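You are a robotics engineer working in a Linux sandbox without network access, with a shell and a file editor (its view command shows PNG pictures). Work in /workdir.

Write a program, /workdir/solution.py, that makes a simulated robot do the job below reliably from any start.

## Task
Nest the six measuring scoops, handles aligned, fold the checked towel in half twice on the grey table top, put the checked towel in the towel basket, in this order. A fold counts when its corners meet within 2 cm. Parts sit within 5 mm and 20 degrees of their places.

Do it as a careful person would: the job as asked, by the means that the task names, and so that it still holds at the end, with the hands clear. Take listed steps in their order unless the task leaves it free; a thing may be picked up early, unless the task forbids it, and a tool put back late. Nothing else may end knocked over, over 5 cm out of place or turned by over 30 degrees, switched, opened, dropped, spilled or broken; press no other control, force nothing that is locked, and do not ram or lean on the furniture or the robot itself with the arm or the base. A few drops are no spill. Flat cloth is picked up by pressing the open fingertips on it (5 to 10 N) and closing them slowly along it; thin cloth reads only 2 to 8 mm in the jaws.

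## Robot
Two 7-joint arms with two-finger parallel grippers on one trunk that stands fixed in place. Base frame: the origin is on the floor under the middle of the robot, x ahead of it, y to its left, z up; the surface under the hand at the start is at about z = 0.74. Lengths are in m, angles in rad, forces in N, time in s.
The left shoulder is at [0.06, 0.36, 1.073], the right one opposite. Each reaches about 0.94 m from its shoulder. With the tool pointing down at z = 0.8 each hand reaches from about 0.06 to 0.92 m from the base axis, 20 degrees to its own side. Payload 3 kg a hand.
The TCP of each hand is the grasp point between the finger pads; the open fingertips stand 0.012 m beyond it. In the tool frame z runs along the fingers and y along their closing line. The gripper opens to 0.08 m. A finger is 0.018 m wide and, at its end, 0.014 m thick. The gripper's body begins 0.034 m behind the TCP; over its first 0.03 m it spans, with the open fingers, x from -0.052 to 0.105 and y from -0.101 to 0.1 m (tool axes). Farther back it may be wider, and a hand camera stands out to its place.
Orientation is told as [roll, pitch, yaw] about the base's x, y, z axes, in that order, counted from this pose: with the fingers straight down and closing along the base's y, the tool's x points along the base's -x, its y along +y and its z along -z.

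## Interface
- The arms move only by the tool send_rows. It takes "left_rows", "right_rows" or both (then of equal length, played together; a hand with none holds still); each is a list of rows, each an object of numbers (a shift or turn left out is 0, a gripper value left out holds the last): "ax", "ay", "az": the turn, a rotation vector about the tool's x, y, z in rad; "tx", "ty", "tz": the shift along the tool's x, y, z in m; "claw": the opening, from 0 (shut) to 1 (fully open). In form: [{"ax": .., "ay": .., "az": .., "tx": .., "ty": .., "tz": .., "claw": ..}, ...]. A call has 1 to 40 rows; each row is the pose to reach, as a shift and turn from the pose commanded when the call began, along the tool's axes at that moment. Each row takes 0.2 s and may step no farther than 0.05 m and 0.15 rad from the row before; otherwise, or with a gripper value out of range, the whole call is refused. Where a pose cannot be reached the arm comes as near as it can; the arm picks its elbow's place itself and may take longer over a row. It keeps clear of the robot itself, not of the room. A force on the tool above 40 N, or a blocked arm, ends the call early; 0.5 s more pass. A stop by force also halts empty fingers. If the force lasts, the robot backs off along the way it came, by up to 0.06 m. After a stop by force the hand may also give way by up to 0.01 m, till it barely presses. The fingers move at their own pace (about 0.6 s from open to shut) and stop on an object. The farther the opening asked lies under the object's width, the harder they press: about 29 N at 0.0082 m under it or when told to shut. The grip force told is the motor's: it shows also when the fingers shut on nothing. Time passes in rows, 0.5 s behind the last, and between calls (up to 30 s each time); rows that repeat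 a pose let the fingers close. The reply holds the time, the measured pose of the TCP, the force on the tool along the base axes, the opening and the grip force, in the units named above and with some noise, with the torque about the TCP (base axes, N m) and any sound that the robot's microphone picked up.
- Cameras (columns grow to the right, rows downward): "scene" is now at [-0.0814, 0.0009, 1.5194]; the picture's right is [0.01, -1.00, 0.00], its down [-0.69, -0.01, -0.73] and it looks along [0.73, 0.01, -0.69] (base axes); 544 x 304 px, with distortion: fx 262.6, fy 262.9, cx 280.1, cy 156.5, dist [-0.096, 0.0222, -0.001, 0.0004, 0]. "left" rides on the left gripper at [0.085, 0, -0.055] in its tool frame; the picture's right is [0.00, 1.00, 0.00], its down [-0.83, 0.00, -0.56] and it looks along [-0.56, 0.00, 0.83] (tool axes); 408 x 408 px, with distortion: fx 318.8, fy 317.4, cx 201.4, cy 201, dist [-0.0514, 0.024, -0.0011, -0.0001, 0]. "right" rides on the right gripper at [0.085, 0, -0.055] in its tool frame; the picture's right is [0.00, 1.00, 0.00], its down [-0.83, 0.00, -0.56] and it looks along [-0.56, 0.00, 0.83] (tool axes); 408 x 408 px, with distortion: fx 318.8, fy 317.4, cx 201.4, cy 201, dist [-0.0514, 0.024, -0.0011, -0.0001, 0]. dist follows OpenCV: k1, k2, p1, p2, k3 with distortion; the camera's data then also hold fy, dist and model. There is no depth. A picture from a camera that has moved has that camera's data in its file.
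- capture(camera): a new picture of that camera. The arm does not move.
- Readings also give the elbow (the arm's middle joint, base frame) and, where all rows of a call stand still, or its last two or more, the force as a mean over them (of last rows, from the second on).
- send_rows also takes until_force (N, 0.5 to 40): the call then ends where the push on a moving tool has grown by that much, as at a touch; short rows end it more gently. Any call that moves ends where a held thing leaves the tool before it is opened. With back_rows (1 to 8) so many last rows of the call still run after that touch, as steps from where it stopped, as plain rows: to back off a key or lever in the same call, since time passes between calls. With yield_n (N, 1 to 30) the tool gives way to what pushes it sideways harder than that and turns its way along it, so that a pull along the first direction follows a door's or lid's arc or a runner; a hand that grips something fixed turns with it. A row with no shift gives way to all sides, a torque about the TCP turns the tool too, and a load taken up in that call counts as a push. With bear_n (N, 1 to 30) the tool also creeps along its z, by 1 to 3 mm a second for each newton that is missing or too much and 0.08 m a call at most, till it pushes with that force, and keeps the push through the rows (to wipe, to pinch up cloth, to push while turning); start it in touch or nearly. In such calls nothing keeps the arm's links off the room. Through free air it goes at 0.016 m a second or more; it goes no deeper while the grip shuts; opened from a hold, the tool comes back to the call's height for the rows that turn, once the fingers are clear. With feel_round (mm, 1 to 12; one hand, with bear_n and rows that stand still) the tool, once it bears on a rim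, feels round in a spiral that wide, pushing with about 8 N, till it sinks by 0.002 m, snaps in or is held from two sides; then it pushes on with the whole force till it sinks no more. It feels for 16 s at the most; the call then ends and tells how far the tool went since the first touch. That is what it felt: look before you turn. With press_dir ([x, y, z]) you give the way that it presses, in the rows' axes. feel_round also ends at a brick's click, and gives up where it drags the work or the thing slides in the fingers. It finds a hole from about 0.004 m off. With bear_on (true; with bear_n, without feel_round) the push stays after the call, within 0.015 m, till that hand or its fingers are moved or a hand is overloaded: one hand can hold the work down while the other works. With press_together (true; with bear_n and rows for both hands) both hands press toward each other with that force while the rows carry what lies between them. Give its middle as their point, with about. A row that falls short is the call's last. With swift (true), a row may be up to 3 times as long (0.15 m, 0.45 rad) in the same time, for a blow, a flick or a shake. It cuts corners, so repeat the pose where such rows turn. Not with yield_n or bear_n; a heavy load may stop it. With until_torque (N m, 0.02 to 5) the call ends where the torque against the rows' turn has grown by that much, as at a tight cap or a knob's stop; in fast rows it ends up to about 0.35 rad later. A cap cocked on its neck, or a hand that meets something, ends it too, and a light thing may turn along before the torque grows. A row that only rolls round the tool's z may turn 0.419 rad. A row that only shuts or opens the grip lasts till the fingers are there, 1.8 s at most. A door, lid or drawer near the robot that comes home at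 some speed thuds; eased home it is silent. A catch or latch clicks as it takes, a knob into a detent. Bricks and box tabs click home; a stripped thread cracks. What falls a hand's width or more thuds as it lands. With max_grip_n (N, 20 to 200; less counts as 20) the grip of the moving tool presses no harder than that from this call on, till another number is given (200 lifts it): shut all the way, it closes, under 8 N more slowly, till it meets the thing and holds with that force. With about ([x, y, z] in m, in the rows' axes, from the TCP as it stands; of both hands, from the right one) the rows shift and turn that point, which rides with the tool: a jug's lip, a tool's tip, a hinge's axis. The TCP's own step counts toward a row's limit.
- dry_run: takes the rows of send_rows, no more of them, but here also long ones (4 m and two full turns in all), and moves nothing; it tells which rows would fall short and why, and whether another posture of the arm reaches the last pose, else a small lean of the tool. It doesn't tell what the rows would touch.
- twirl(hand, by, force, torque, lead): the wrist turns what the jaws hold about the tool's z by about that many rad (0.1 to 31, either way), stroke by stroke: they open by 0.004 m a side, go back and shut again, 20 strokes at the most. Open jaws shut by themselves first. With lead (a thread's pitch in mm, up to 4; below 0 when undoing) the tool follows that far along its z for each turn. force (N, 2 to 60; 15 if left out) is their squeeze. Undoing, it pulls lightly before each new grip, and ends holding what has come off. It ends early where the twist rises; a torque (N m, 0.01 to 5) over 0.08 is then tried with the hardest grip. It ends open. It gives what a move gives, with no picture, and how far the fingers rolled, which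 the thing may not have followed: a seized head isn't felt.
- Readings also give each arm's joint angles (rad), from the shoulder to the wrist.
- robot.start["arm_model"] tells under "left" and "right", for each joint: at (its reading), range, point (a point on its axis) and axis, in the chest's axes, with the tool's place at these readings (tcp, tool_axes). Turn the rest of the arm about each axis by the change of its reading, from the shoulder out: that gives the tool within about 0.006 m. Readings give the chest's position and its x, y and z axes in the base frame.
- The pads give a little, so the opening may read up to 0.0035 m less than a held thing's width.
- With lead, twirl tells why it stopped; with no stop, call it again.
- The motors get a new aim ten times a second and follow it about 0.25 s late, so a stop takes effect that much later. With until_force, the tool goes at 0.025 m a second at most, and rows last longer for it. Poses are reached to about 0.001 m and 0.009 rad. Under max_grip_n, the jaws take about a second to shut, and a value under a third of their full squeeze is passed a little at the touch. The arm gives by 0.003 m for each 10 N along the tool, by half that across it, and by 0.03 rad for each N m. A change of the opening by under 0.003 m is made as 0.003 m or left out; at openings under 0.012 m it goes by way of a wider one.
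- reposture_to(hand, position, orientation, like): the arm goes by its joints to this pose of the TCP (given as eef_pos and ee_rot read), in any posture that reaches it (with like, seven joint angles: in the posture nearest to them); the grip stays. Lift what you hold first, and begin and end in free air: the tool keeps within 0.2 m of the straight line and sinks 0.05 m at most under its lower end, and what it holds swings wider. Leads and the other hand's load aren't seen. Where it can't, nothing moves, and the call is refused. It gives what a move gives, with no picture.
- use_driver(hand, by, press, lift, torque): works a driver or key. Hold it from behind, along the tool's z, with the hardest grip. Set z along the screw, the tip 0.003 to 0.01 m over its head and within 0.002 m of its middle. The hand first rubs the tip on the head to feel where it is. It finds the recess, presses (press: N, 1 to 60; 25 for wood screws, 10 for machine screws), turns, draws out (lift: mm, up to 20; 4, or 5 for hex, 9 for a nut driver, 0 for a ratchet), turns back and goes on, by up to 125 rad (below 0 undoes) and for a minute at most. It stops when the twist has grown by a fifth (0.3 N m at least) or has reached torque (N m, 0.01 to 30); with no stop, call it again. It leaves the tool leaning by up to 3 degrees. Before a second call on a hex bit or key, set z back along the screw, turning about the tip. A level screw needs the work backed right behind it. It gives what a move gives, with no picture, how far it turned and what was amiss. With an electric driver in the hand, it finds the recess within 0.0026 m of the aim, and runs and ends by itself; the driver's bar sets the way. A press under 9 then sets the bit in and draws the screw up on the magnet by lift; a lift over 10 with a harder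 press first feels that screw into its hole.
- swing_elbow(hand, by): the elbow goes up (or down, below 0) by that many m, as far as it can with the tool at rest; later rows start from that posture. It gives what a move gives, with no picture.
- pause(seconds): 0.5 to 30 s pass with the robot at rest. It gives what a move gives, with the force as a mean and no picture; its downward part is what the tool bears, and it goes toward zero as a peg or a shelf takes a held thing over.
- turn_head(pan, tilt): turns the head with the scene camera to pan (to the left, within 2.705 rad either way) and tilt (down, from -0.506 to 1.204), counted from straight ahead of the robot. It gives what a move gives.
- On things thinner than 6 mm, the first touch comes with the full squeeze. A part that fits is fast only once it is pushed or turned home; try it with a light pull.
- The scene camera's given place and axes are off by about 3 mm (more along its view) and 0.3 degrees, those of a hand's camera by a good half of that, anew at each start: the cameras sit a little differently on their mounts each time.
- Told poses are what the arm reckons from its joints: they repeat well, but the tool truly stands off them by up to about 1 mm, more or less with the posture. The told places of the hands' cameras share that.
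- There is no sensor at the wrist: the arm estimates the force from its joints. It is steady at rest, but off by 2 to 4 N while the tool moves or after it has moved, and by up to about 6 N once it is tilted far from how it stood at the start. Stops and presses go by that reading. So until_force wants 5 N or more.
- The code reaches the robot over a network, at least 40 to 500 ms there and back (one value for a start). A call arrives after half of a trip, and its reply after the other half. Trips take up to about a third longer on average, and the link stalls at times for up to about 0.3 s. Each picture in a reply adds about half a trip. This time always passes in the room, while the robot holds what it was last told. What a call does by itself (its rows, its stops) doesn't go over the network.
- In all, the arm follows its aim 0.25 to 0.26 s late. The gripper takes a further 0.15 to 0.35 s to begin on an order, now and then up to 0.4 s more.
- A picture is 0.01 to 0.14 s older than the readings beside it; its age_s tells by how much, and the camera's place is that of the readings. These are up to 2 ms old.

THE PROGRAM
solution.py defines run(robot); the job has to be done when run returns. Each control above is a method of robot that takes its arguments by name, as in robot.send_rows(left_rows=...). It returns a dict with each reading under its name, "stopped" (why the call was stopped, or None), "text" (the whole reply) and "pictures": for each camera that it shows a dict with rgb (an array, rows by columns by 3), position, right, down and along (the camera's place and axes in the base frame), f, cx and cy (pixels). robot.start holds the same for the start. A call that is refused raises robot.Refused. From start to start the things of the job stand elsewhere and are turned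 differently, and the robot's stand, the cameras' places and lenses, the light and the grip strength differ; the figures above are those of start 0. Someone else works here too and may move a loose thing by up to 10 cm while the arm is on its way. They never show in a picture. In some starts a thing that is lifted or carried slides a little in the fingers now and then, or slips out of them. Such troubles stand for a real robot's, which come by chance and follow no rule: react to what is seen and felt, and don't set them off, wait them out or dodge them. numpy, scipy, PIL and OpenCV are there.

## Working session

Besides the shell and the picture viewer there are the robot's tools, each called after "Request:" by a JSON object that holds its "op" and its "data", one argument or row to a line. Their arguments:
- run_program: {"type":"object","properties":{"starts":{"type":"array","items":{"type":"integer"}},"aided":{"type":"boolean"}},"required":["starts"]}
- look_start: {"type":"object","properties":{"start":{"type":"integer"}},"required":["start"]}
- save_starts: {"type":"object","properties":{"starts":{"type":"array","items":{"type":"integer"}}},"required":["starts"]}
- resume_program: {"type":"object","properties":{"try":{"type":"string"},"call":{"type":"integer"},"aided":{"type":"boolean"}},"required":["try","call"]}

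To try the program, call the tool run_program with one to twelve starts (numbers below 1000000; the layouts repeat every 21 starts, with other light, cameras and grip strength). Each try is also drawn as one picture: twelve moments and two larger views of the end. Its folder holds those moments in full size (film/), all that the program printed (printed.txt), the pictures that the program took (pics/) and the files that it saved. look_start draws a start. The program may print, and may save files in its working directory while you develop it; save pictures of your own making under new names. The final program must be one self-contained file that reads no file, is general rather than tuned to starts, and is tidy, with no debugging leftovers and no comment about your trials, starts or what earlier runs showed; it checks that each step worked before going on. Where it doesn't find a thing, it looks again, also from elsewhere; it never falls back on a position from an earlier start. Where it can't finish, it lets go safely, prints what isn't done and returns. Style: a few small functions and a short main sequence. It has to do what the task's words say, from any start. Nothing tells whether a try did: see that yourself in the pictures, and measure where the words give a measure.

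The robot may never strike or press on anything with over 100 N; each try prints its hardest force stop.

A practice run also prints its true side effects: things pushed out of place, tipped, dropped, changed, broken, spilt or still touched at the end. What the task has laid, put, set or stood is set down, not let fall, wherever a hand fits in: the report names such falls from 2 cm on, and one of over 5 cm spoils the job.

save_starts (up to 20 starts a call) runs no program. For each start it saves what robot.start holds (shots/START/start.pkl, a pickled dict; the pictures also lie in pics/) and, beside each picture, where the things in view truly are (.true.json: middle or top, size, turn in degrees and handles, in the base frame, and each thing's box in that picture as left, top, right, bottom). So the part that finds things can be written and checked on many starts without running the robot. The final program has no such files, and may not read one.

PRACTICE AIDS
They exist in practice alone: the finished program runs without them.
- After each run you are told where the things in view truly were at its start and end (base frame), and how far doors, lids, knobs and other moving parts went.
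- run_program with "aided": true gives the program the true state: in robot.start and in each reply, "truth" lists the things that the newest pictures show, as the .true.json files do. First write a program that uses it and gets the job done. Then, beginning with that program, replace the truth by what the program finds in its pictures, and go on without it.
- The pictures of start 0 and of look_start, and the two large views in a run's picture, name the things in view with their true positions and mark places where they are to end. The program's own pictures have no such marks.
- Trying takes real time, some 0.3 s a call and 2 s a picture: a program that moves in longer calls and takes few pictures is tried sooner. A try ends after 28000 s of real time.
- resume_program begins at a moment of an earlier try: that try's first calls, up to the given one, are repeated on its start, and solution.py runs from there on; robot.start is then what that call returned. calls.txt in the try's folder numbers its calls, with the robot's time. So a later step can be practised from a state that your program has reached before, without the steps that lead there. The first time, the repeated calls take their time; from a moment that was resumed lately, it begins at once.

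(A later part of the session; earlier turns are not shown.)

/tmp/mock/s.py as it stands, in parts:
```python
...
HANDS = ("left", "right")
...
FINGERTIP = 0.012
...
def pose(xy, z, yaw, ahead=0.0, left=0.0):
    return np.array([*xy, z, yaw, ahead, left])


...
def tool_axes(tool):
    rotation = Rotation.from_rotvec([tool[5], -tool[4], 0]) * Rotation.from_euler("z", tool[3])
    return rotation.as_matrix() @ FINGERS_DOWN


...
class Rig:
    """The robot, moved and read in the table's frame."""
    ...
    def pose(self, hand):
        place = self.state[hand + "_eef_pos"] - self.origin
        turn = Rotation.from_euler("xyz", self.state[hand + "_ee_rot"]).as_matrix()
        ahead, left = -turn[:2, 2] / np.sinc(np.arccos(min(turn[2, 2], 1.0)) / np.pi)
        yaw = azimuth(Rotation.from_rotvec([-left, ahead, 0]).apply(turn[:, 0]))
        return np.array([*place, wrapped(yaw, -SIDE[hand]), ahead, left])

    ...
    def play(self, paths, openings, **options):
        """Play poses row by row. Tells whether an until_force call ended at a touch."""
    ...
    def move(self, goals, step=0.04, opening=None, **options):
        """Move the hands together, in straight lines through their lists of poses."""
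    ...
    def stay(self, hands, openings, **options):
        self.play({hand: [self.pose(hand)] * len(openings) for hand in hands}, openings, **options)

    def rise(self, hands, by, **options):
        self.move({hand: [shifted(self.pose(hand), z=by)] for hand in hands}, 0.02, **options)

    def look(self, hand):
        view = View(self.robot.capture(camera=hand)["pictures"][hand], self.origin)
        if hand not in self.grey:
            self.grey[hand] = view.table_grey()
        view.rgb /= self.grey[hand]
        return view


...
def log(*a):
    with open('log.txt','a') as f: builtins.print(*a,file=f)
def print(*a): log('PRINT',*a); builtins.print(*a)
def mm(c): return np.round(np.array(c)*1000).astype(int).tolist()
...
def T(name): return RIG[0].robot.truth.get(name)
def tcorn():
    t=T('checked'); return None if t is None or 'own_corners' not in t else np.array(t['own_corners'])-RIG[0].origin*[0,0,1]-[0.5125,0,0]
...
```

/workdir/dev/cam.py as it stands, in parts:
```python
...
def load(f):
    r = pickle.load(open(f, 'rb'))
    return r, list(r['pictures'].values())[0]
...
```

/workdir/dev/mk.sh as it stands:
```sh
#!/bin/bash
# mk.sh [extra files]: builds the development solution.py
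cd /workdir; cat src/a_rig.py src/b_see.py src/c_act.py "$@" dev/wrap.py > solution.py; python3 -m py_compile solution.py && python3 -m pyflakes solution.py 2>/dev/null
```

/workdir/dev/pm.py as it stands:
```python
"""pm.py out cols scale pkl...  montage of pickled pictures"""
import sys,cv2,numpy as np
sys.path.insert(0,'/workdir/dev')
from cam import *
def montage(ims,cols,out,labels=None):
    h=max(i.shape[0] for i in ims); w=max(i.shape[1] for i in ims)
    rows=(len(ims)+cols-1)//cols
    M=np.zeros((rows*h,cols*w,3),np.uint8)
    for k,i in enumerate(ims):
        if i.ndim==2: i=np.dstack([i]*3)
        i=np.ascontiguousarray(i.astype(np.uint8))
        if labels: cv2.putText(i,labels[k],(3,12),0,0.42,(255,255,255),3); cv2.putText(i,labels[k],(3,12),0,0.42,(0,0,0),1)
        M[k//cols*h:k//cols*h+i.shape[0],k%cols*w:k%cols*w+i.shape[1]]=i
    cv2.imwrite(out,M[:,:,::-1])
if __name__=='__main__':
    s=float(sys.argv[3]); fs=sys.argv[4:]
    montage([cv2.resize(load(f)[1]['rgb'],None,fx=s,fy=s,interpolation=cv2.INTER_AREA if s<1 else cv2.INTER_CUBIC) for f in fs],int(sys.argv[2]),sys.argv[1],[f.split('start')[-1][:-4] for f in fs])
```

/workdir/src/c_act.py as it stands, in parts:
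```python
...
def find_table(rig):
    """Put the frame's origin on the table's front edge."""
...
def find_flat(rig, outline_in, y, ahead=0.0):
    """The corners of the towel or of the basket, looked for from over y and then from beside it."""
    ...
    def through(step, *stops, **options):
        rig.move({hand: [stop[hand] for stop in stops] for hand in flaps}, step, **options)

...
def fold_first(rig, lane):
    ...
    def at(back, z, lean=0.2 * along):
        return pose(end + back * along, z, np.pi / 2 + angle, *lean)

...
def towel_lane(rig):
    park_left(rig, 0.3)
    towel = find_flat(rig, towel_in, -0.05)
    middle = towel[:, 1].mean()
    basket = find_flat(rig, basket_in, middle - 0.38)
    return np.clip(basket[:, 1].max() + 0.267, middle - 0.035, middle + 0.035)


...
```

View /workdir/dev/m.png

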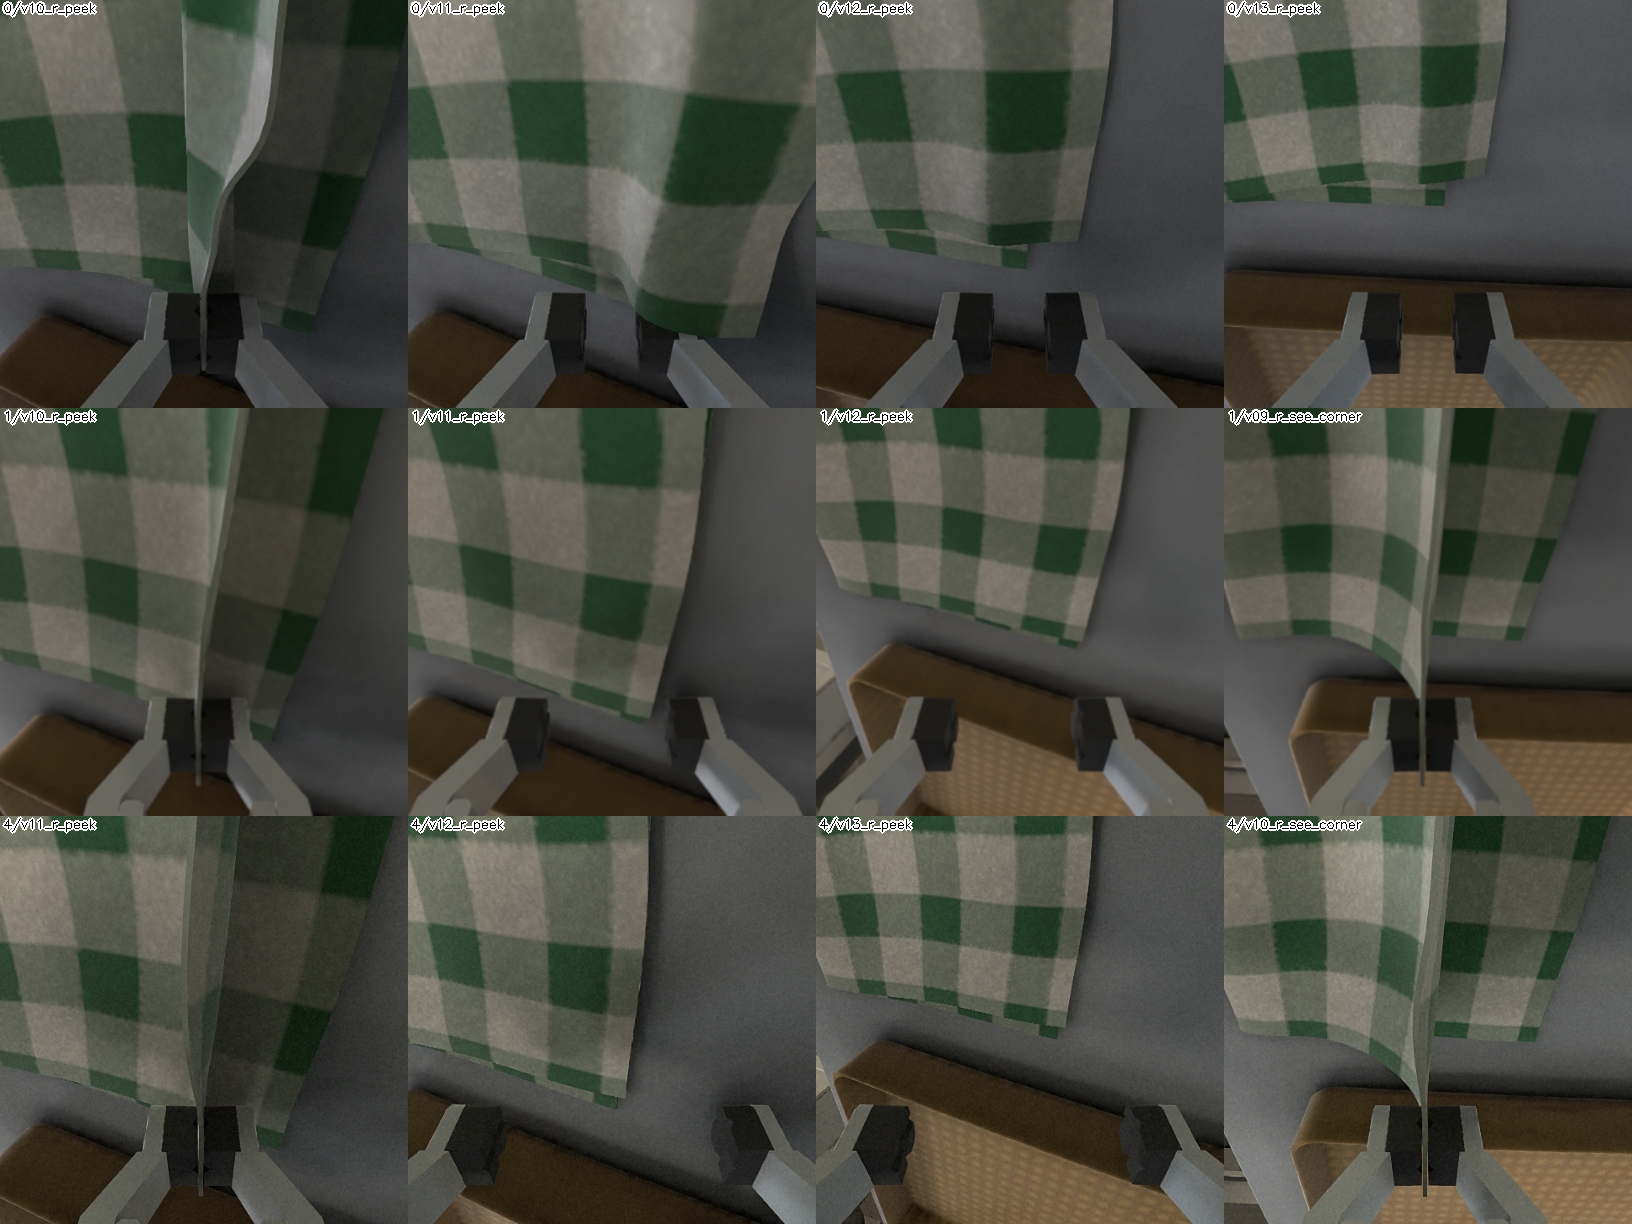

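```bash
cd /workdir; cat > dev/xc.py <<'E'


import os, re
def start_no():
    m = re.search(r'start(\d+)', os.getcwd())
    return int(m.group(1)) if m else 0

def peek(rig, tag, hand='right'):
    rig.look(hand)
    c = tcorn()
    tip = [rig.pose(h)[:3] + tool_axes(rig.pose(h)) @ [0, 0, FINGERTIP] for h in HANDS]
    if c is not None:
        log('   ', tag, rig.robot.n, 'tips', mm(tip), 'rel', mm(c[:2] - tip), 'err', mm(c[0] - c[3]), mm(c[1] - c[2]), 'far', mm(c[[3, 2], :2]), 'top', T('checked')['top_z'])

def prelude(rig):
    find_table(rig)
    rig.move({"left": [pose((0.04, 0.33), 0.3, 0.0)]})
    rig.look('left')
    return towel_lane(rig)

def coda(rig):
    try:
        rig.robot.turn_head(pan=-2.0, tilt=-0.5)
    except Exception as e:
        pass
E
cat > dev/x1.py <<'E'

VARS = [dict(z=0.02, lean=-0.35, opening=0.06, short=0.020, one=1, app=(-0.015, 0.04)),
        dict(z=0.032, lean=-0.35, opening=0.04, short=0.023, one=0, app=(-0.012, 0.045)),
        dict(z=0.045, lean=-0.6, opening=0.03, short=0.025, one=0, app=(-0.012, 0.055)),
        dict(z=0.03, lean=-0.35, opening=0.04, short=0.019, one=0, app=(-0.035, 0.03))]

def lay_down(rig, at, through, fold):
    v = VARS[V % 4]; lean, z, opening = v['lean'], v['z'], v['opening']
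    log('variant', V % 4, v)
    through(0.008, at(*v['app'], lean, 0), at(0, z, lean, 0))
    peek(rig, 'laid')
    if v['one']:
        ops = np.arange(0.012, opening + 0.001, 0.006)
        stops = [at(o / 2 * np.cos(lean), max(z + o / 2 * np.sin(lean), 0.010 - (o / 2 + 0.014) * np.sin(lean)), lean, 0) for o in ops]
        rig.play({h: [s[h] for s in stops] for h in HANDS}, list(ops))
    else:
        rig.stay(HANDS, [opening])
    peek(rig, 'open')
    rig.rise(HANDS, 0.05)
    peek(rig, 'up')

def run(robot):
    global V, FIRST_FOLD
    V = start_no()
    FIRST_FOLD = FIRST_FOLD._replace(spread=0.0015, short=VARS[V % 4]['short'])
    rig = Rig(robot)
    try:
        lane = prelude(rig)
        fold_first(rig, lane)
        find_flat(rig, towel_in, lane, np.pi / 2)
    except Trouble as trouble:
        print("not done:", trouble)
    coda(rig)
E
dev/mk.sh dev/xc.py dev/x1.py; python3 dev/mock.py; tail -3 /tmp/mock/log.txt
```

```text
ok 28 calls 85.0 s
variant 0 {'z': 0.02, 'lean': -0.35, 'opening': 0.06, 'short': 0.02, 'one': 1, 'app': (-0.015, 0.04)}
DONE fold_first call 37 t=77  w 0.06000000000000001 0.06000000000000001
  flat 11 t=85 towel_in [[42, -161], [200, -161], [200, 264], [42, 264]] [424, 158, 424, 158] 
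```

Request:
{"op": "run_program", "data": {
  "starts": [0,1,2,3,4,5,6,7,8,9,10,11],
  "aided": true
}}

```text
start 0: the program ran to its end; ended at 88 s after 42 calls; force stops 0; side effects: none; picture: runs/028_start0/film.png
truly, at the start (base frame, m): orange measuring scoop middle [0.735, 0.281, 0.769], turned 90.0 degrees; yellow measuring scoop middle [0.835, 0.276, 0.769], turned 90.0 degrees; purple measuring scoop middle [0.785, 0.358, 0.769], turned -90.0 degrees; red measuring scoop middle [0.677, 0.362, 0.769], turned -90.0 degrees; blue measuring scoop middle [0.589, 0.373, 0.768], turned -90.0 degrees; checked towel middle [0.725, -0.074, 0.741], its own corners [[0.55, 0.135, 0.741], [0.577, -0.287, 0.741], [0.893, -0.277, 0.741], [0.866, 0.145, 0.742]], 100% lying open; grey table top top [0.78, -0.06, 0.74], turned -90.0 degrees; towel basket top [0.723, -0.44, 0.744], turned -90.0 degrees; teal measuring scoop middle [0.625, 0.285, 0.769], turned 90.0 degrees; door lever middle [0.389, 0.622, 1.021], turned to -0.0 degrees (shut 0.0, open 40.0); draining tray middle [0.723, 0.315, 0.747], turned -90.0 degrees
truly, at the end (base frame, m): orange measuring scoop middle [0.735, 0.281, 0.769], turned 90.0 degrees; yellow measuring scoop middle [0.835, 0.276, 0.769], turned 90.0 degrees; red measuring scoop middle [0.677, 0.362, 0.769], turned -90.0 degrees; checked towel middle [0.636, -0.062, 0.742], its own corners [[0.709, 0.154, 0.743], [0.713, -0.258, 0.742], [0.709, -0.273, 0.741], [0.707, 0.144, 0.741]], 51% lying open; grey table top top [0.78, -0.06, 0.74], turned -90.0 degrees; teal measuring scoop middle [0.625, 0.285, 0.769], turned 90.0 degrees; draining tray middle [0.723, 0.315, 0.747], turned -90.0 degrees
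truly, parts that move: door lever turns from 0 (shut) to 40 (open) degrees: -0 at the start, -0 to -0 on the way, -0 at the end

start 1: the program ran to its end; ended at 101 s after 42 calls; force stops 0; side effects: none; picture: runs/028_start1/film.png
truly, at the start (base frame, m): orange measuring scoop middle [0.735, 0.231, 0.769], turned 90.0 degrees; yellow measuring scoop middle [0.835, 0.226, 0.769], turned 90.0 degrees; purple measuring scoop middle [0.785, 0.308, 0.769], turned -90.0 degrees; red measuring scoop middle [0.677, 0.312, 0.769], turned -90.0 degrees; blue measuring scoop middle [0.589, 0.323, 0.768], turned -90.0 degrees; checked towel middle [0.723, -0.104, 0.741], its own corners [[0.556, 0.112, 0.741], [0.567, -0.311, 0.741], [0.883, -0.314, 0.741], [0.872, 0.11, 0.742]], 100% lying open; grey table top top [0.78, -0.11, 0.74], turned -90.0 degrees; towel basket top [0.723, -0.49, 0.744], turned -90.0 degrees; teal measuring scoop middle [0.625, 0.235, 0.769], turned 90.0 degrees; door lever middle [0.389, 0.572, 1.021], turned to -0.0 degrees (shut 0.0, open 40.0); draining tray middle [0.723, 0.265, 0.747], turned -90.0 degrees
truly, at the end (base frame, m): orange measuring scoop middle [0.735, 0.231, 0.769], turned 90.0 degrees; yellow measuring scoop middle [0.835, 0.226, 0.769], turned 90.0 degrees; red measuring scoop middle [0.677, 0.312, 0.769], turned -90.0 degrees; checked towel middle [0.635, -0.115, 0.742], its own corners [[0.713, 0.1, 0.743], [0.708, -0.319, 0.743], [0.711, -0.325, 0.741], [0.701, 0.098, 0.741]], 52% lying open; grey table top top [0.78, -0.11, 0.74], turned -90.0 degrees; teal measuring scoop middle [0.625, 0.235, 0.769], turned 90.0 degrees; draining tray middle [0.723, 0.265, 0.747], turned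 -90.0 degrees
truly, parts that move: door lever turns from 0 (shut) to 40 (open) degrees: -0 at the start, -0 to -0 on the way, -0 at the end; door turns from 0 (shut) to 100 (open) degrees: 0 at the start, 0 to 0 on the way, 0 at the end

start 2: the program ran to its end; ended at 101 s after 44 calls; force stops 0; side effects: none; picture: runs/028_start2/film.png
truly, at the start (base frame, m): orange measuring scoop middle [0.735, 0.231, 0.769], turned 90.0 degrees; yellow measuring scoop middle [0.835, 0.226, 0.769], turned 90.0 degrees; purple measuring scoop middle [0.785, 0.308, 0.769], turned -90.0 degrees; red measuring scoop middle [0.677, 0.312, 0.769], turned -90.0 degrees; blue measuring scoop middle [0.589, 0.323, 0.768], turned -90.0 degrees; checked towel middle [0.782, -0.121, 0.741], its own corners [[0.616, 0.095, 0.741], [0.626, -0.328, 0.741], [0.942, -0.331, 0.741], [0.932, 0.092, 0.742]], 100% lying open; grey table top top [0.78, -0.11, 0.74], turned -90.0 degrees; towel basket top [0.723, -0.49, 0.744], turned -90.0 degrees; teal measuring scoop middle [0.625, 0.235, 0.769], turned 90.0 degrees; draining tray middle [0.723, 0.265, 0.747], turned -90.0 degrees; door lever middle [0.389, 0.572, 1.021], turned to -0.0 degrees (shut 0.0, open 40.0)
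truly, at the end (base frame, m): orange measuring scoop middle [0.735, 0.231, 0.769], turned 90.0 degrees; yellow measuring scoop middle [0.835, 0.226, 0.769], turned 90.0 degrees; red measuring scoop middle [0.677, 0.312, 0.769], turned -90.0 degrees; checked towel middle [0.638, -0.114, 0.742], its own corners [[0.712, 0.105, 0.746], [0.719, -0.314, 0.745], [0.711, -0.326, 0.741], [0.702, 0.096, 0.741]], 52% lying open; grey table top top [0.78, -0.11, 0.74], turned -90.0 degrees; teal measuring scoop middle [0.625, 0.235, 0.769], turned 90.0 degrees; draining tray middle [0.723, 0.265, 0.747], turned -90.0 degrees
truly, parts that move: door lever turns from 0 (shut) to 40 (open) degrees: -0 at the start, -0 to -0 on the way, -0 at the end; door turns from 0 (shut) to 100 (open) degrees: 0 at the start, 0 to 0 on the way, 0 at the end

start 3: the program ran to its end; ended at 97 s after 42 calls; force stops 0; side effects: none; picture: runs/028_start3/film.png
truly, at the start (base frame, m): orange measuring scoop middle [0.735, 0.281, 0.769], turned 90.0 degrees; yellow measuring scoop middle [0.835, 0.276, 0.769], turned 90.0 degrees; purple measuring scoop middle [0.785, 0.358, 0.769], turned -90.0 degrees; red measuring scoop middle [0.677, 0.362, 0.769], turned -90.0 degrees; blue measuring scoop middle [0.589, 0.373, 0.768], turned -90.0 degrees; checked towel middle [0.726, -0.04, 0.741], its own corners [[0.548, 0.167, 0.741], [0.581, -0.255, 0.741], [0.897, -0.241, 0.741], [0.864, 0.181, 0.742]], 100% lying open; grey table top top [0.78, -0.06, 0.74], turned -90.0 degrees; towel basket top [0.723, -0.44, 0.744], turned -90.0 degrees; teal measuring scoop middle [0.625, 0.285, 0.769], turned 90.0 degrees; door lever middle [0.389, 0.622, 1.021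], turned to -0.0 degrees (shut 0.0, open 40.0); draining tray middle [0.723, 0.315, 0.747], turned -90.0 degrees
truly, at the end (base frame, m): orange measuring scoop middle [0.735, 0.281, 0.769], turned 90.0 degrees; yellow measuring scoop middle [0.835, 0.276, 0.769], turned 90.0 degrees; red measuring scoop middle [0.677, 0.362, 0.769], turned -90.0 degrees; checked towel middle [0.632, -0.063, 0.742], its own corners [[0.704, 0.158, 0.742], [0.711, -0.26, 0.742], [0.707, -0.275, 0.741], [0.702, 0.148, 0.741]], 53% lying open; grey table top top [0.78, -0.06, 0.74], turned -90.0 degrees; teal measuring scoop middle [0.625, 0.285, 0.769], turned 90.0 degrees; draining tray middle [0.723, 0.315, 0.747], turned -90.0 degrees
truly, parts that move: door lever turns from 0 (shut) to 40 (open) degrees: -0 at the start, -0 to -0 on the way, -0 at the end

start 4: the program ran to its end; ended at 98 s after 44 calls; force stops 0; side effects: none; picture: runs/028_start4/film.png
truly, at the start (base frame, m): orange measuring scoop middle [0.735, 0.231, 0.769], turned 90.0 degrees; yellow measuring scoop middle [0.835, 0.226, 0.769], turned 90.0 degrees; purple measuring scoop middle [0.785, 0.308, 0.769], turned -90.0 degrees; red measuring scoop middle [0.677, 0.312, 0.769], turned -90.0 degrees; blue measuring scoop middle [0.589, 0.323, 0.768], turned -90.0 degrees; checked towel middle [0.704, -0.132, 0.741], its own corners [[0.529, 0.077, 0.741], [0.556, -0.345, 0.741], [0.872, -0.335, 0.741], [0.845, 0.087, 0.742]], 100% lying open; grey table top top [0.78, -0.11, 0.74], turned -90.0 degrees; towel basket top [0.723, -0.49, 0.744], turned -90.0 degrees; door lever middle [0.389, 0.572, 1.021], turned to -0.0 degrees (shut 0.0, open 40.0); teal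 measuring scoop middle [0.625, 0.235, 0.769], turned 90.0 degrees; draining tray middle [0.723, 0.265, 0.747], turned -90.0 degrees
truly, at the end (base frame, m): orange measuring scoop middle [0.735, 0.231, 0.769], turned 90.0 degrees; yellow measuring scoop middle [0.835, 0.226, 0.769], turned 90.0 degrees; red measuring scoop middle [0.677, 0.312, 0.769], turned -90.0 degrees; checked towel middle [0.636, -0.119, 0.742], its own corners [[0.707, 0.099, 0.742], [0.709, -0.32, 0.743], [0.714, -0.329, 0.741], [0.709, 0.093, 0.741]], 54% lying open; grey table top top [0.78, -0.11, 0.74], turned -90.0 degrees; teal measuring scoop middle [0.625, 0.235, 0.769], turned 90.0 degrees; draining tray middle [0.723, 0.265, 0.747], turned -90.0 degrees
truly, parts that move: door lever turns from 0 (shut) to 40 (open) degrees: -0 at the start, -0 to -0 on the way, -0 at the end; door turns from 0 (shut) to 100 (open) degrees: 0 at the start, 0 to 0 on the way, 0 at the end

start 5: the program ran to its end; ended at 96 s after 42 calls; force stops 0; side effects: none; picture: runs/028_start5/film.png
truly, at the start (base frame, m): orange measuring scoop middle [0.735, 0.281, 0.769], turned 90.0 degrees; yellow measuring scoop middle [0.835, 0.276, 0.769], turned 90.0 degrees; purple measuring scoop middle [0.785, 0.358, 0.769], turned -90.0 degrees; red measuring scoop middle [0.677, 0.362, 0.769], turned -90.0 degrees; blue measuring scoop middle [0.589, 0.373, 0.768], turned -90.0 degrees; checked towel middle [0.777, -0.064, 0.741], its own corners [[0.618, 0.157, 0.741], [0.614, -0.266, 0.741], [0.93, -0.279, 0.741], [0.933, 0.145, 0.742]], 100% lying open; grey table top top [0.78, -0.06, 0.74], turned -90.0 degrees; towel basket top [0.723, -0.44, 0.744],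 turned -90.0 degrees; door lever middle [0.389, 0.622, 1.021], turned to -0.0 degrees (shut 0.0, open 40.0); teal measuring scoop middle [0.625, 0.285, 0.769], turned 90.0 degrees; draining tray middle [0.723, 0.315, 0.747], turned -90.0 degrees
truly, at the end (base frame, m): orange measuring scoop middle [0.735, 0.281, 0.769], turned 90.0 degrees; yellow measuring scoop middle [0.835, 0.276, 0.769], turned 90.0 degrees; red measuring scoop middle [0.677, 0.362, 0.769], turned -90.0 degrees; checked towel middle [0.634, -0.058, 0.742], its own corners [[0.709, 0.16, 0.743], [0.711, -0.259, 0.743], [0.708, -0.269, 0.741], [0.701, 0.153, 0.741]], 52% lying open; grey table top top [0.78, -0.06, 0.74], turned -90.0 degrees; teal measuring scoop middle [0.625, 0.285, 0.769], turned 90.0 degrees; draining tray middle [0.723, 0.315, 0.747], turned -90.0 degrees
truly, parts that move: door lever turns from 0 (shut) to 40 (open) degrees: -0 at the start, -0 to -0 on the way, -0 at the end

start 6: the program ran to its end; ended at 98 s after 42 calls; force stops 0; side effects: none; picture: runs/028_start6/film.png
truly, at the start (base frame, m): orange measuring scoop middle [0.735, 0.331, 0.769], turned 90.0 degrees; yellow measuring scoop middle [0.835, 0.326, 0.769], turned 90.0 degrees; purple measuring scoop middle [0.785, 0.408, 0.769], turned -90.0 degrees; red measuring scoop middle [0.677, 0.412, 0.769], turned -90.0 degrees; blue measuring scoop middle [0.589, 0.423, 0.768], turned -90.0 degrees; checked towel middle [0.699, -0.012, 0.741], its own corners [[0.515, 0.189, 0.741], [0.561, -0.232, 0.741], [0.876, -0.207, 0.741], [0.83, 0.213, 0.742]], 100% lying open; grey table top top [0.78, -0.01, 0.74], turned -90.0 degrees; towel basket top [0.723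, -0.39, 0.744], turned -90.0 degrees; door lever middle [0.389, 0.672, 1.021], turned to -0.0 degrees (shut 0.0, open 40.0); teal measuring scoop middle [0.625, 0.335, 0.769], turned 90.0 degrees; draining tray middle [0.723, 0.365, 0.747], turned -90.0 degrees; door middle [0.1, 0.672, 0.999], turned to 0.0 degrees (shut 0.0, open 100.0)
truly, at the end (base frame, m): orange measuring scoop middle [0.735, 0.331, 0.769], turned 90.0 degrees; yellow measuring scoop middle [0.835, 0.326, 0.769], turned 90.0 degrees; checked towel middle [0.635, -0.012, 0.742], its own corners [[0.704, 0.209, 0.741], [0.709, -0.211, 0.744], [0.709, -0.227, 0.741], [0.711, 0.195, 0.741]], 53% lying open; grey table top top [0.78, -0.01, 0.74], turned -90.0 degrees; teal measuring scoop middle [0.625, 0.335, 0.769], turned 90.0 degrees; draining tray middle [0.723, 0.365, 0.747], turned -90.0 degrees
truly, parts that move: door lever turns from 0 (shut) to 40 (open) degrees: -0 at the start, -0 to -0 on the way, -0 at the end; door turns from 0 (shut) to 100 (open) degrees: 0 at the start, 0 to 0 on the way, 0 at the end

start 7: the program ran to its end; ended at 91 s after 44 calls; force stops 0; side effects: none; picture: runs/028_start7/film.png
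truly, at the start (base frame, m): orange measuring scoop middle [0.735, 0.381, 0.769], turned 90.0 degrees; yellow measuring scoop middle [0.835, 0.377, 0.769], turned 90.0 degrees; purple measuring scoop middle [0.785, 0.458, 0.769], turned -90.0 degrees; red measuring scoop middle [0.677, 0.462, 0.769], turned -90.0 degrees; blue measuring scoop middle [0.589, 0.473, 0.768], turned -90.0 degrees; checked towel middle [0.706, 0.058, 0.741], its own corners [[0.524, 0.261, 0.741], [0.566, -0.16, 0.741], [0.881, -0.139, 0.741], [0.839, 0.282, 0.742]], 100% lying open; grey table top top [0.78, 0.04, 0.74], turned -90.0 degrees; towel basket top [0.723, -0.34, 0.744], turned -90.0 degrees; teal measuring scoop middle [0.625, 0.386, 0.769], turned 90.0 degrees; towel basket middle [0.723, -0.34, 0.76], turned -90.0 degrees; door lever middle [0.389, 0.722, 1.021], turned to -0.0 degrees (shut 0.0, open 40.0); draining tray middle [0.723, 0.415, 0.747], turned -90.0 degrees
truly, at the end (base frame, m): orange measuring scoop middle [0.735, 0.381, 0.769], turned 90.0 degrees; yellow measuring scoop middle [0.835, 0.377, 0.769], turned 90.0 degrees; red measuring scoop middle [0.677, 0.462, 0.769], turned -90.0 degrees; checked towel middle [0.633, 0.037, 0.742], its own corners [[0.707, 0.255, 0.743], [0.71, -0.162, 0.743], [0.71, -0.173, 0.741], [0.701, 0.25, 0.741]], 53% lying open; grey table top top [0.78, 0.04, 0.74], turned -90.0 degrees; teal measuring scoop middle [0.625, 0.386, 0.769], turned 90.0 degrees; draining tray middle [0.723, 0.415, 0.747], turned -90.0 degrees
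truly, parts that move: door lever turns from 0 (shut) to 40 (open) degrees: -0 at the start, -0 to -0 on the way, -0 at the end

start 8: the program ran to its end; ended at 88 s after 44 calls; force stops 0; side effects: none; picture: runs/028_start8/film.png
truly, at the start (base frame, m): orange measuring scoop middle [0.735, 0.381, 0.769], turned 90.0 degrees; yellow measuring scoop middle [0.835, 0.377, 0.769], turned 90.0 degrees; purple measuring scoop middle [0.785, 0.458, 0.769], turned -90.0 degrees; red measuring scoop middle [0.677, 0.462, 0.769], turned -90.0 degrees; blue measuring scoop middle [0.589, 0.473, 0.768], turned -90.0 degrees; checked towel middle [0.767, 0.025, 0.741], its own corners [[0.6, 0.241, 0.741], [0.611, -0.182, 0.741], [0.927, -0.184, 0.741], [0.916, 0.239, 0.742]], 100% lying open; grey table top top [0.78, 0.04, 0.74], turned -90.0 degrees; towel basket top [0.723, -0.34, 0.744], turned -90.0 degrees; towel basket middle [0.723, -0.34, 0.76], turned -90.0 degrees; door lever middle [0.389, 0.722, 1.021], turned to -0.0 degrees (shut 0.0, open 40.0); teal measuring scoop middle [0.625, 0.386, 0.769], turned 90.0 degrees; draining tray middle [0.723, 0.415, 0.747], turned -90.0 degrees
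truly, at the end (base frame, m): orange measuring scoop middle [0.735, 0.381, 0.769], turned 90.0 degrees; yellow measuring scoop middle [0.835, 0.377, 0.769], turned 90.0 degrees; checked towel middle [0.636, 0.031, 0.742], its own corners [[0.712, 0.249, 0.742], [0.711, -0.168, 0.743], [0.709, -0.182, 0.741], [0.707, 0.241, 0.741]], 52% lying open; grey table top top [0.78, 0.04, 0.74], turned -90.0 degrees; teal measuring scoop middle [0.625, 0.386, 0.769], turned 90.0 degrees; draining tray middle [0.723, 0.415, 0.747], turned -90.0 degrees
truly, parts that move: door lever turns from 0 (shut) to 40 (open) degrees: -0 at the start, -0 to -0 on the way, -0 at the end

start 9: the program ran to its end; ended at 91 s after 44 calls; force stops 0; side effects: none; picture: runs/028_start9/film.png
truly, at the start (base frame, m): orange measuring scoop middle [0.735, 0.331, 0.769], turned 90.0 degrees; yellow measuring scoop middle [0.835, 0.326, 0.769], turned 90.0 degrees; purple measuring scoop middle [0.785, 0.408, 0.769], turned -90.0 degrees; red measuring scoop middle [0.677, 0.412, 0.769], turned -90.0 degrees; blue measuring scoop middle [0.589, 0.423, 0.768], turned -90.0 degrees; checked towel middle [0.691, 0.009, 0.741], its own corners [[0.515, 0.217, 0.741], [0.544, -0.205, 0.741], [0.86, -0.193, 0.741], [0.831, 0.229, 0.742]], 100% lying open; grey table top top [0.78, -0.01, 0.74], turned -90.0 degrees; towel basket top [0.723, -0.39, 0.744], turned -90.0 degrees; door lever middle [0.389, 0.672, 1.021], turned to -0.0 degrees (shut 0.0, open 40.0); teal measuring scoop middle [0.625, 0.335, 0.769], turned 90.0 degrees; draining tray middle [0.723, 0.365, 0.747], turned -90.0 degrees; towel basket middle [0.723, -0.39, 0.76], turned -90.0 degrees
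truly, at the end (base frame, m): orange measuring scoop middle [0.735, 0.331, 0.769], turned 90.0 degrees; yellow measuring scoop middle [0.835, 0.326, 0.769], turned 90.0 degrees; checked towel middle [0.633, -0.01, 0.742], its own corners [[0.701, 0.211, 0.742], [0.711, -0.209, 0.743], [0.71, -0.223, 0.741], [0.705, 0.2, 0.741]], 53% lying open; grey table top top [0.78, -0.01, 0.74], turned -90.0 degrees; teal measuring scoop middle [0.625, 0.335, 0.769], turned 90.0 degrees; draining tray middle [0.723, 0.365, 0.747], turned -90.0 degrees
truly, parts that move: door lever turns from 0 (shut) to 40 (open) degrees: -0 at the start, -0 to -0 on the way, -0 at the end

start 10: the program ran to its end; ended at 120 s after 51 calls; force stops 0; side effects: none; picture: runs/028_start10/film.png
truly, at the start (base frame, m): orange measuring scoop middle [0.735, 0.231, 0.769], turned 90.0 degrees; yellow measuring scoop middle [0.835, 0.227, 0.769], turned 90.0 degrees; purple measuring scoop middle [0.785, 0.308, 0.769], turned -90.0 degrees; red measuring scoop middle [0.677, 0.312, 0.769], turned -90.0 degrees; blue measuring scoop middle [0.589, 0.323, 0.768], turned -90.0 degrees; checked towel middle [0.696, -0.115, 0.741], its own corners [[0.52, 0.094, 0.741], [0.549, -0.329, 0.741], [0.865, -0.317, 0.741], [0.836, 0.105, 0.742]], 100% lying open; grey table top top [0.78, -0.11, 0.74], turned -90.0 degrees; towel basket top [0.723, -0.49, 0.744], turned -90.0 degrees; door lever middle [0.389, 0.572, 1.021], turned to -0.0 degrees (shut 0.0, open 40.0); teal measuring scoop middle [0.625, 0.236, 0.769], turned 90.0 degrees; draining tray middle [0.723, 0.265, 0.747], turned -90.0 degrees; towel basket middle [0.723, -0.49, 0.76], turned -90.0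 degrees
truly, at the end (base frame, m): orange measuring scoop middle [0.735, 0.231, 0.769], turned 90.0 degrees; yellow measuring scoop middle [0.835, 0.227, 0.769], turned 90.0 degrees; red measuring scoop middle [0.677, 0.312, 0.769], turned -90.0 degrees; checked towel middle [0.633, -0.112, 0.742], its own corners [[0.711, 0.103, 0.744], [0.7, -0.317, 0.743], [0.71, -0.322, 0.741], [0.706, 0.099, 0.742]], 53% lying open; grey table top top [0.78, -0.11, 0.74], turned -90.0 degrees; teal measuring scoop middle [0.625, 0.236, 0.769], turned 90.0 degrees; draining tray middle [0.723, 0.265, 0.747], turned -90.0 degrees
truly, parts that move: door lever turns from 0 (shut) to 40 (open) degrees: -0 at the start, -0 to -0 on the way, -0 at the end; door turns from 0 (shut) to 100 (open) degrees: 0 at the start, 0 to 0 on the way, 0 at the end

start 11: the program ran to its end; ended at 93 s after 42 calls; force stops 0; side effects: none; picture: runs/028_start11/film.png
truly, at the start (base frame, m): orange measuring scoop middle [0.735, 0.231, 0.769], turned 90.0 degrees; yellow measuring scoop middle [0.835, 0.226, 0.769], turned 90.0 degrees; purple measuring scoop middle [0.785, 0.308, 0.769], turned -90.0 degrees; red measuring scoop middle [0.677, 0.312, 0.769], turned -90.0 degrees; blue measuring scoop middle [0.589, 0.323, 0.768], turned -90.0 degrees; checked towel middle [0.709, -0.113, 0.741], its own corners [[0.544, 0.104, 0.741], [0.551, -0.319, 0.741], [0.868, -0.324, 0.741], [0.86, 0.099, 0.742]], 100% lying open; grey table top top [0.78, -0.11, 0.74], turned -90.0 degrees; towel basket top [0.723, -0.49, 0.744], turned -90.0 degrees; teal measuring scoop middle [0.625, 0.235, 0.769], turned 90.0 degrees; door lever middle [0.389, 0.572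, 1.021], turned to -0.0 degrees (shut 0.0, open 40.0); draining tray middle [0.723, 0.265, 0.747], turned -90.0 degrees
truly, at the end (base frame, m): orange measuring scoop middle [0.735, 0.231, 0.769], turned 90.0 degrees; yellow measuring scoop middle [0.835, 0.226, 0.769], turned 90.0 degrees; red measuring scoop middle [0.677, 0.312, 0.769], turned -90.0 degrees; checked towel middle [0.634, -0.11, 0.742], its own corners [[0.706, 0.109, 0.742], [0.709, -0.311, 0.743], [0.71, -0.323, 0.741], [0.706, 0.1, 0.741]], 53% lying open; grey table top top [0.78, -0.11, 0.74], turned -90.0 degrees; teal measuring scoop middle [0.625, 0.235, 0.769], turned 90.0 degrees; draining tray middle [0.723, 0.265, 0.747], turned -90.0 degrees
truly, parts that move: door lever turns from 0 (shut) to 40 (open) degrees: -0 at the start, -0 to -0 on the way, -0 at the end; door turns from 0 (shut) to 100 (open) degrees: 0 at the start, 0 to 0 on the way, 0 at the end
```

```bash
cd /workdir; for s in 0 4 8 1 5 9 2 6 10 3 7 11; do echo == $s; grep -E "laid|open |swept| up |PRINT" runs/028_start$s/log.txt | sed 's/, /,/g' | cut -c1-200; done
```

```text
== 0
    laid 11 tips [[158,144,21],[165,-253,20]] rel [[8,11,15],[10,-7,21]] err [-26,13,34] [-22,14,40] far [[192,142],[196,-274]] top 0.781
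    open 12 tips [[187,143,25],[193,-255,25]] rel [[9,11,-22],[8,-3,-23]] err [2,10,2] [4,15,1] far [[194,144],[196,-273]] top 0.757
    up 13 tips [[187,144,75],[193,-255,75]] rel [[9,10,-72],[7,-3,-73]] err [2,10,2] [4,15,1] far [[194,144],[196,-273]] top 0.757
== 4
    laid 12 tips [[169,88,20],[165,-305,19]] rel [[4,16,11],[7,-11,18]] err [-25,9,29] [-27,12,36] far [[198,95],[198,-328]] top 0.777
    open 13 tips [[197,88,25],[193,-305,26]] rel [[-3,11,-23],[4,-15,-23]] err [-2,6,1] [-5,9,2] far [[196,93],[202,-329]] top 0.757
    up 14 tips [[197,89,75],[193,-304,76]] rel [[-2,10,-73],[3,-16,-73]] err [-2,6,1] [-5,9,2] far [[196,93],[202,-329]] top 0.757
== 8
    laid 12 tips [[167,232,21],[164,-161,20]] rel [[7,17,13],[9,-4,24]] err [-21,8,32] [-23,17,43] far [[194,241],[196,-182]] top 0.784
    open 13 tips [[195,233,24],[191,-161,24]] rel [[5,16,-22],[7,-7,-21]] err [5,8,1] [2,14,2] far [[194,241],[196,-182]] top 0.756
    up 14 tips [[194,232,74],[191,-162,74]] rel [[5,17,-72],[7,-6,-71]] err [5,8,1] [2,14,2] far [[194,241],[196,-182]] top 0.756
== 1
    laid 11 tips [[154,87,33],[158,-302,32]] rel [[10,18,18],[10,-10,19]] err [-25,7,49] [-30,13,50] far [[188,98],[198,-325]] top 0.792
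    open 12 tips [[154,87,32],[158,-303,32]] rel [[10,-4,4],[20,10,8]] err [-25,-15,34] [-21,32,39] far [[188,98],[198,-325]] top 0.78
    up 13 tips [[153,86,82],[158,-303,81]] rel [[47,14,-79],[38,-16,-78]] err [12,2,2] [-3,6,2] far [[188,98],[198,-325]] top 0.757
== 5
    laid 11 tips [[154,144,32],[159,-252,31]] rel [[10,11,21],[9,-8,18]] err [-24,2,51] [-28,10,48] far [[188,153],[196,-270]] top 0.793
    open 12 tips [[154,144,32],[159,-252,32]] rel [[23,-10,12],[25,13,4]] err [-11,-19,42] [-12,30,35] far [[188,153],[196,-269]] top 0.784
    up 13 tips [[155,144,81],[158,-251,81]] rel [[42,16,-78],[40,-8,-78]] err [8,7,2] [3,10,2] far [[188,153],[196,-269]] top 0.757
== 9
    laid 12 tips [[161,191,32],[160,-198,32]] rel [[8,15,15],[9,-10,19]] err [-24,6,45] [-28,15,50] far [[192,200],[198,-223]] top 0.791
    open 13 tips [[160,191,32],[160,-198,32]] rel [[28,20,-30],[22,10,6]] err [-4,11,1] [-16,35,37] far [[192,200],[198,-223]] top 0.778
    up 14 tips [[160,191,82],[160,-198,82]] rel [[28,20,-80],[39,-11,-79]] err [-4,11,1] [1,14,2] far [[192,200],[198,-223]] top 0.757
== 2
    laid 12 tips [[150,89,45],[155,-303,45]] rel [[18,10,17],[20,-8,22]] err [-22,3,60] [-24,16,66] far [[190,96],[198,-327]] top 0.811
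    open 13 tips [[150,89,45],[155,-304,45]] rel [[28,2,-18],[51,-10,-40]] err [-12,-5,25] [8,12,4] far [[190,96],[198,-326]] top 0.767
    up 14 tips [[150,89,94],[155,-304,94]] rel [[49,16,-88],[52,-10,-89]] err [10,9,5] [8,12,4] far [[190,96],[198,-326]] top 0.757
== 6
    laid 11 tips [[167,187,46],[158,-207,45]] rel [[7,17,9],[9,-10,13]] err [-24,9,53] [-29,11,57] far [[198,195],[196,-228]] top 0.8
    open 12 tips [[167,187,45],[158,-207,45]] rel [[24,22,-44],[39,-4,-41]] err [-7,14,0] [0,16,3] far [[198,195],[196,-227]] top 0.757
    up 13 tips [[167,187,95],[158,-207,94]] rel [[24,22,-94],[39,-4,-90]] err [-7,14,0] [0,16,3] far [[198,195],[196,-227]] top 0.757
== 10
    laid 13 tips [[157,93,46],[160,-300,44]] rel [[11,15,12],[11,-10,12]] err [-24,5,56] [-25,11,55] far [[192,103],[196,-321]] top 0.799
    open 14 tips [[157,94,45],[160,-300,44]] rel [[42,9,-41],[28,-17,-41]] err [5,4,2] [-10,5,2] far [[194,99],[198,-322]] top 0.757
    up 15 tips [[157,94,95],[159,-300,94]] rel [[41,9,-91],[28,-17,-91]] err [5,4,2] [-10,5,2] far [[194,99],[198,-322]] top 0.757
== 3
    laid 11 tips [[160,141,30],[161,-254,30]] rel [[8,14,16],[9,-8,19]] err [-22,7,44] [-24,14,48] far [[190,148],[194,-276]] top 0.789
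    open 12 tips [[160,142,30],[162,-253,30]] rel [[16,0,10],[22,11,6]] err [-14,-6,38] [-11,33,35] far [[190,148],[194,-275]] top 0.78
    up 13 tips [[160,141,80],[162,-253,80]] rel [[32,17,-78],[36,-7,-78]] err [2,10,1] [4,15,1] far [[190,148],[194,-275]] top 0.757
== 7
    laid 12 tips [[158,245,30],[164,-151,30]] rel [[8,11,15],[8,-8,20]] err [-22,5,43] [-25,14,49] far [[188,251],[198,-173]] top 0.79
    open 13 tips [[158,245,29],[164,-151,30]] rel [[23,-10,10],[17,6,7]] err [-8,-15,37] [-16,28,36] far [[188,250],[198,-173]] top 0.779
    up 14 tips [[158,245,80],[165,-152,80]] rel [[37,10,-77],[33,-10,-77]] err [6,5,2] [0,11,2] far [[188,250],[198,-173]] top 0.757
== 11
    laid 11 tips [[162,93,30],[164,-302,30]] rel [[9,13,16],[7,-11,14]] err [-23,7,44] [-26,11,43] far [[194,99],[196,-324]] top 0.786
    open 12 tips [[162,93,30],[164,-303,30]] rel [[17,0,8],[21,10,4]] err [-14,-7,36] [-13,30,33] far [[194,100],[198,-323]] top 0.778
    up 13 tips [[163,94,79],[164,-303,80]] rel [[31,15,-77],[32,-8,-77]] err [0,9,1] [-1,12,2] far [[194,100],[198,-323]] top 0.757
```

```bash
cd /workdir; grep -E "STOP|PRINT|NOTE" runs/026_start41/log.txt runs/024_start24/log.txt | cut -c1-330; grep -nE "^(3[5-9]|4[0-5]) " runs/026_start41/arm.txt | cut -c1-200; cat runs/026_start41/printed.txt | head -20; python3 - <<'E'
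import json,glob
t=json.load(open(glob.glob('/workdir/shots/7/pics/*left*.true.json')[0]))
for x in (t if isinstance(t,list) else t.get('things',t)):
    if 'scoop' in x['name'] or 'tray' in x['name']: print(x)
E
```

```text
runs/026_start41/log.txt:  STOP 42 nest_scoops>add>add_scoop>lower_into stopped in row 11 (left hand): the held thing left the tool; the commanded pose is now the
runs/026_start41/log.txt:PRINT setback: stopped in row 11 (left hand): the held thing left the tool; the commanded pose is now the measured one
runs/026_start41/log.txt:  NOTE 47 nest_scoops>add>add_scoop>find_scoop left hand out of reach, approached as far as the arm can: row 13 (row 13: the arm is stretched; short by 0.007 m and 0.122 rad)
runs/026_start41/log.txt:PRINT setback: the left hand cannot reach its place
runs/026_start41/log.txt:  NOTE 54 nest_scoops>add>add_scoop>find_scoop left hand out of reach, approached as far as the arm can: row 24 (row 24: the arm is stretched; short by 0.003 m and 0.07 rad)
runs/026_start41/log.txt:PRINT setback: the left hand cannot reach its place
runs/026_start41/log.txt:  NOTE 59 nest_scoops>add>add_scoop>find_scoop left hand out of reach, approached as far as the arm can: row 9 (row 9: the arm is stretched; short by 0.005 m and 0.017 rad)
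runs/026_start41/log.txt:PRINT setback: the left hand cannot reach its place
runs/026_start41/log.txt:PRINT not done: the left hand cannot reach its place
25:36 57.8 nest_scoops>add>add_scoop>find_scoop [0.781, 0.418, 0.87] [-0.0, 0.35, -1.49] 0.0319 [1.3, 0.8, 1.0] [0.34, 0.38, 1.23] [0.58, -0.1, 1.147] [0.0, 0.59, 3.14] 0.0799 [1.0, 0.6, -1.8] [0.09, 
26:38 59.5 nest_scoops>add>add_scoop>pick_scoop [0.783, 0.44, 0.841] [0.01, -0.01, -1.57] 0.0319 [0.0, 0.7, 1.8] [0.34, 0.43, 1.22] [0.58, -0.1, 1.147] [0.0, 0.59, 3.14] 0.0799 [0.8, 0.0, -0.9] [0.09,
27:40 62.4 nest_scoops>add>add_scoop>pick_scoop [0.783, 0.441, 0.796] [-0.0, -0.0, -1.57] 0.0319 [-1.0, 2.0, 0.4] [0.35, 0.44, 1.19] [0.58, -0.1, 1.147] [0.0, 0.59, 3.14] 0.0799 [1.1, -0.5, -0.3] [0.0
28:41 63.7 nest_scoops>add>add_scoop>pick_scoop [0.783, 0.441, 0.796] [-0.0, 0.01, -1.57] 0.0168 [-0.1, 2.0, 1.5] [0.35, 0.44, 1.2] [0.58, -0.1, 1.147] [0.0, 0.59, 3.14] 0.0799 [1.3, -0.5, -0.3] [0.09
29:42 66.4 nest_scoops>add>add_scoop>lower_into [0.745, 0.433, 0.865] [0.0, -0.01, -0.8] 0.0 [0.0, 0.7, 0.8] [0.32, 0.41, 1.27] [0.58, -0.1, 1.147] [0.0, 0.59, 3.14] 0.0799 [0.7, 0.4, 0.0] [0.09, -0.3
30:43 70.9 nest_scoops>add>find_nest>find_scoop [0.628, 0.427, 0.87] [-0.0, 0.35, 1.56] 0.0319 [0.8, -0.2, 1.8] [0.26, 0.39, 1.33] [0.58, -0.1, 1.147] [0.0, 0.59, 3.14] 0.0799 [0.8, 0.8, 1.0] [0.09, -
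31:45 77.1 nest_scoops>add>add_scoop>find_scoop [0.783, 0.423, 0.869] [-0.0, 0.35, -1.58] 0.0319 [-0.2, 1.6, 0.9] [0.34, 0.38, 1.23] [0.58, -0.1, 1.147] [0.0, 0.59, 3.14] 0.0799 [-0.5, 0.0, -1.4] [0.0
setback: stopped in row 11 (left hand): the held thing left the tool; the commanded pose is now the measured one
setback: the left hand cannot reach its place
setback: the left hand cannot reach its place
setback: the left hand cannot reach its place
not done: the left hand cannot reach its place
{'name': 'orange measuring scoop', 'centre': [0.735, 0.381, 0.769], 'size': [0.126, 0.078, 0.05], 'yaw': 90.0, 'tilt': 0, 'foot_top_z': [0.744, 0.794], 'box': [175, 225, 263, 282]}
{'name': 'yellow measuring scoop', 'centre': [0.835, 0.377, 0.769], 'size': [0.118, 0.067, 0.05], 'yaw': 90.0, 'tilt': 0, 'foot_top_z': [0.744, 0.794], 'box': [178, 277, 251, 321]}
{'name': 'purple measuring scoop', 'centre': [0.785, 0.458, 0.769], 'size': [0.111, 0.057, 0.049], 'yaw': -90.0, 'tilt': 0, 'foot_top_z': [0.744, 0.793], 'box': [232, 253, 306, 299]}
{'name': 'red measuring scoop', 'centre': [0.677, 0.462, 0.769], 'size': [0.103, 0.046, 0.049], 'yaw': -90.0, 'tilt': 0, 'foot_top_z': [0.744, 0.793], 'box': [242, 199, 321, 246]}
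{'name': 'blue measuring scoop', 'centre': [0.589, 0.473, 0.768], 'size': [0.096, 0.036, 0.049], 'yaw': -90.0, 'tilt': 0, 'foot_top_z': [0.744, 0.793], 'box': [259, 145, 342, 188]}
{'name': 'teal measuring scoop', 'centre': [0.625, 0.386, 0.769], 'size': [0.133, 0.088, 0.05], 'yaw': 90.0, 'tilt': 0, 'foot_top_z': [0.744, 0.794], 'box': [171, 153, 280, 228]}
{'name': 'draining tray', 'centre': [0.723, 0.415, 0.747], 'size': [0.24, 0.33, 0.014], 'yaw': -90.0, 'tilt': 0, 'foot_top_z': [0.74, 0.754], 'box': [152, 134, 345, 308]}grep: runs/024_start24/log.txt: No such file or directory
```

```bash
cd /workdir; ls runs/026_start41 | head -40; python3 dev/pm.py dev/m.png 4 1.0 runs/026_start41/v02* runs/026_start41/v1[2-8]*.pkl
```

```text
arm.txt
calls.txt
film
film.png
log.txt
pics
printed.txt
solution.py
v01_r_survey.pkl
v02_l_find_scoop.pkl
v03_l_find_scoop.pkl
v04_l_find_scoop.pkl
v05_l_pick_scoop.pkl
v06_l_lower_into.pkl
v07_l_find_scoop.pkl
v08_l_find_scoop.pkl
v09_l_pick_scoop.pkl
v10_l_lower_into.pkl
v11_l_find_scoop.pkl
v12_l_find_scoop.pkl
v13_l_pick_scoop.pkl
v14_l_find_scoop.pkl
v15_l_find_scoop.pkl
v16_l_find_scoop.pkl
v17_l_find_scoop.pkl
v18_l_find_scoop.pkl
v19_l_find_scoop.pkl
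v20_l_find_scoop.pkl
```

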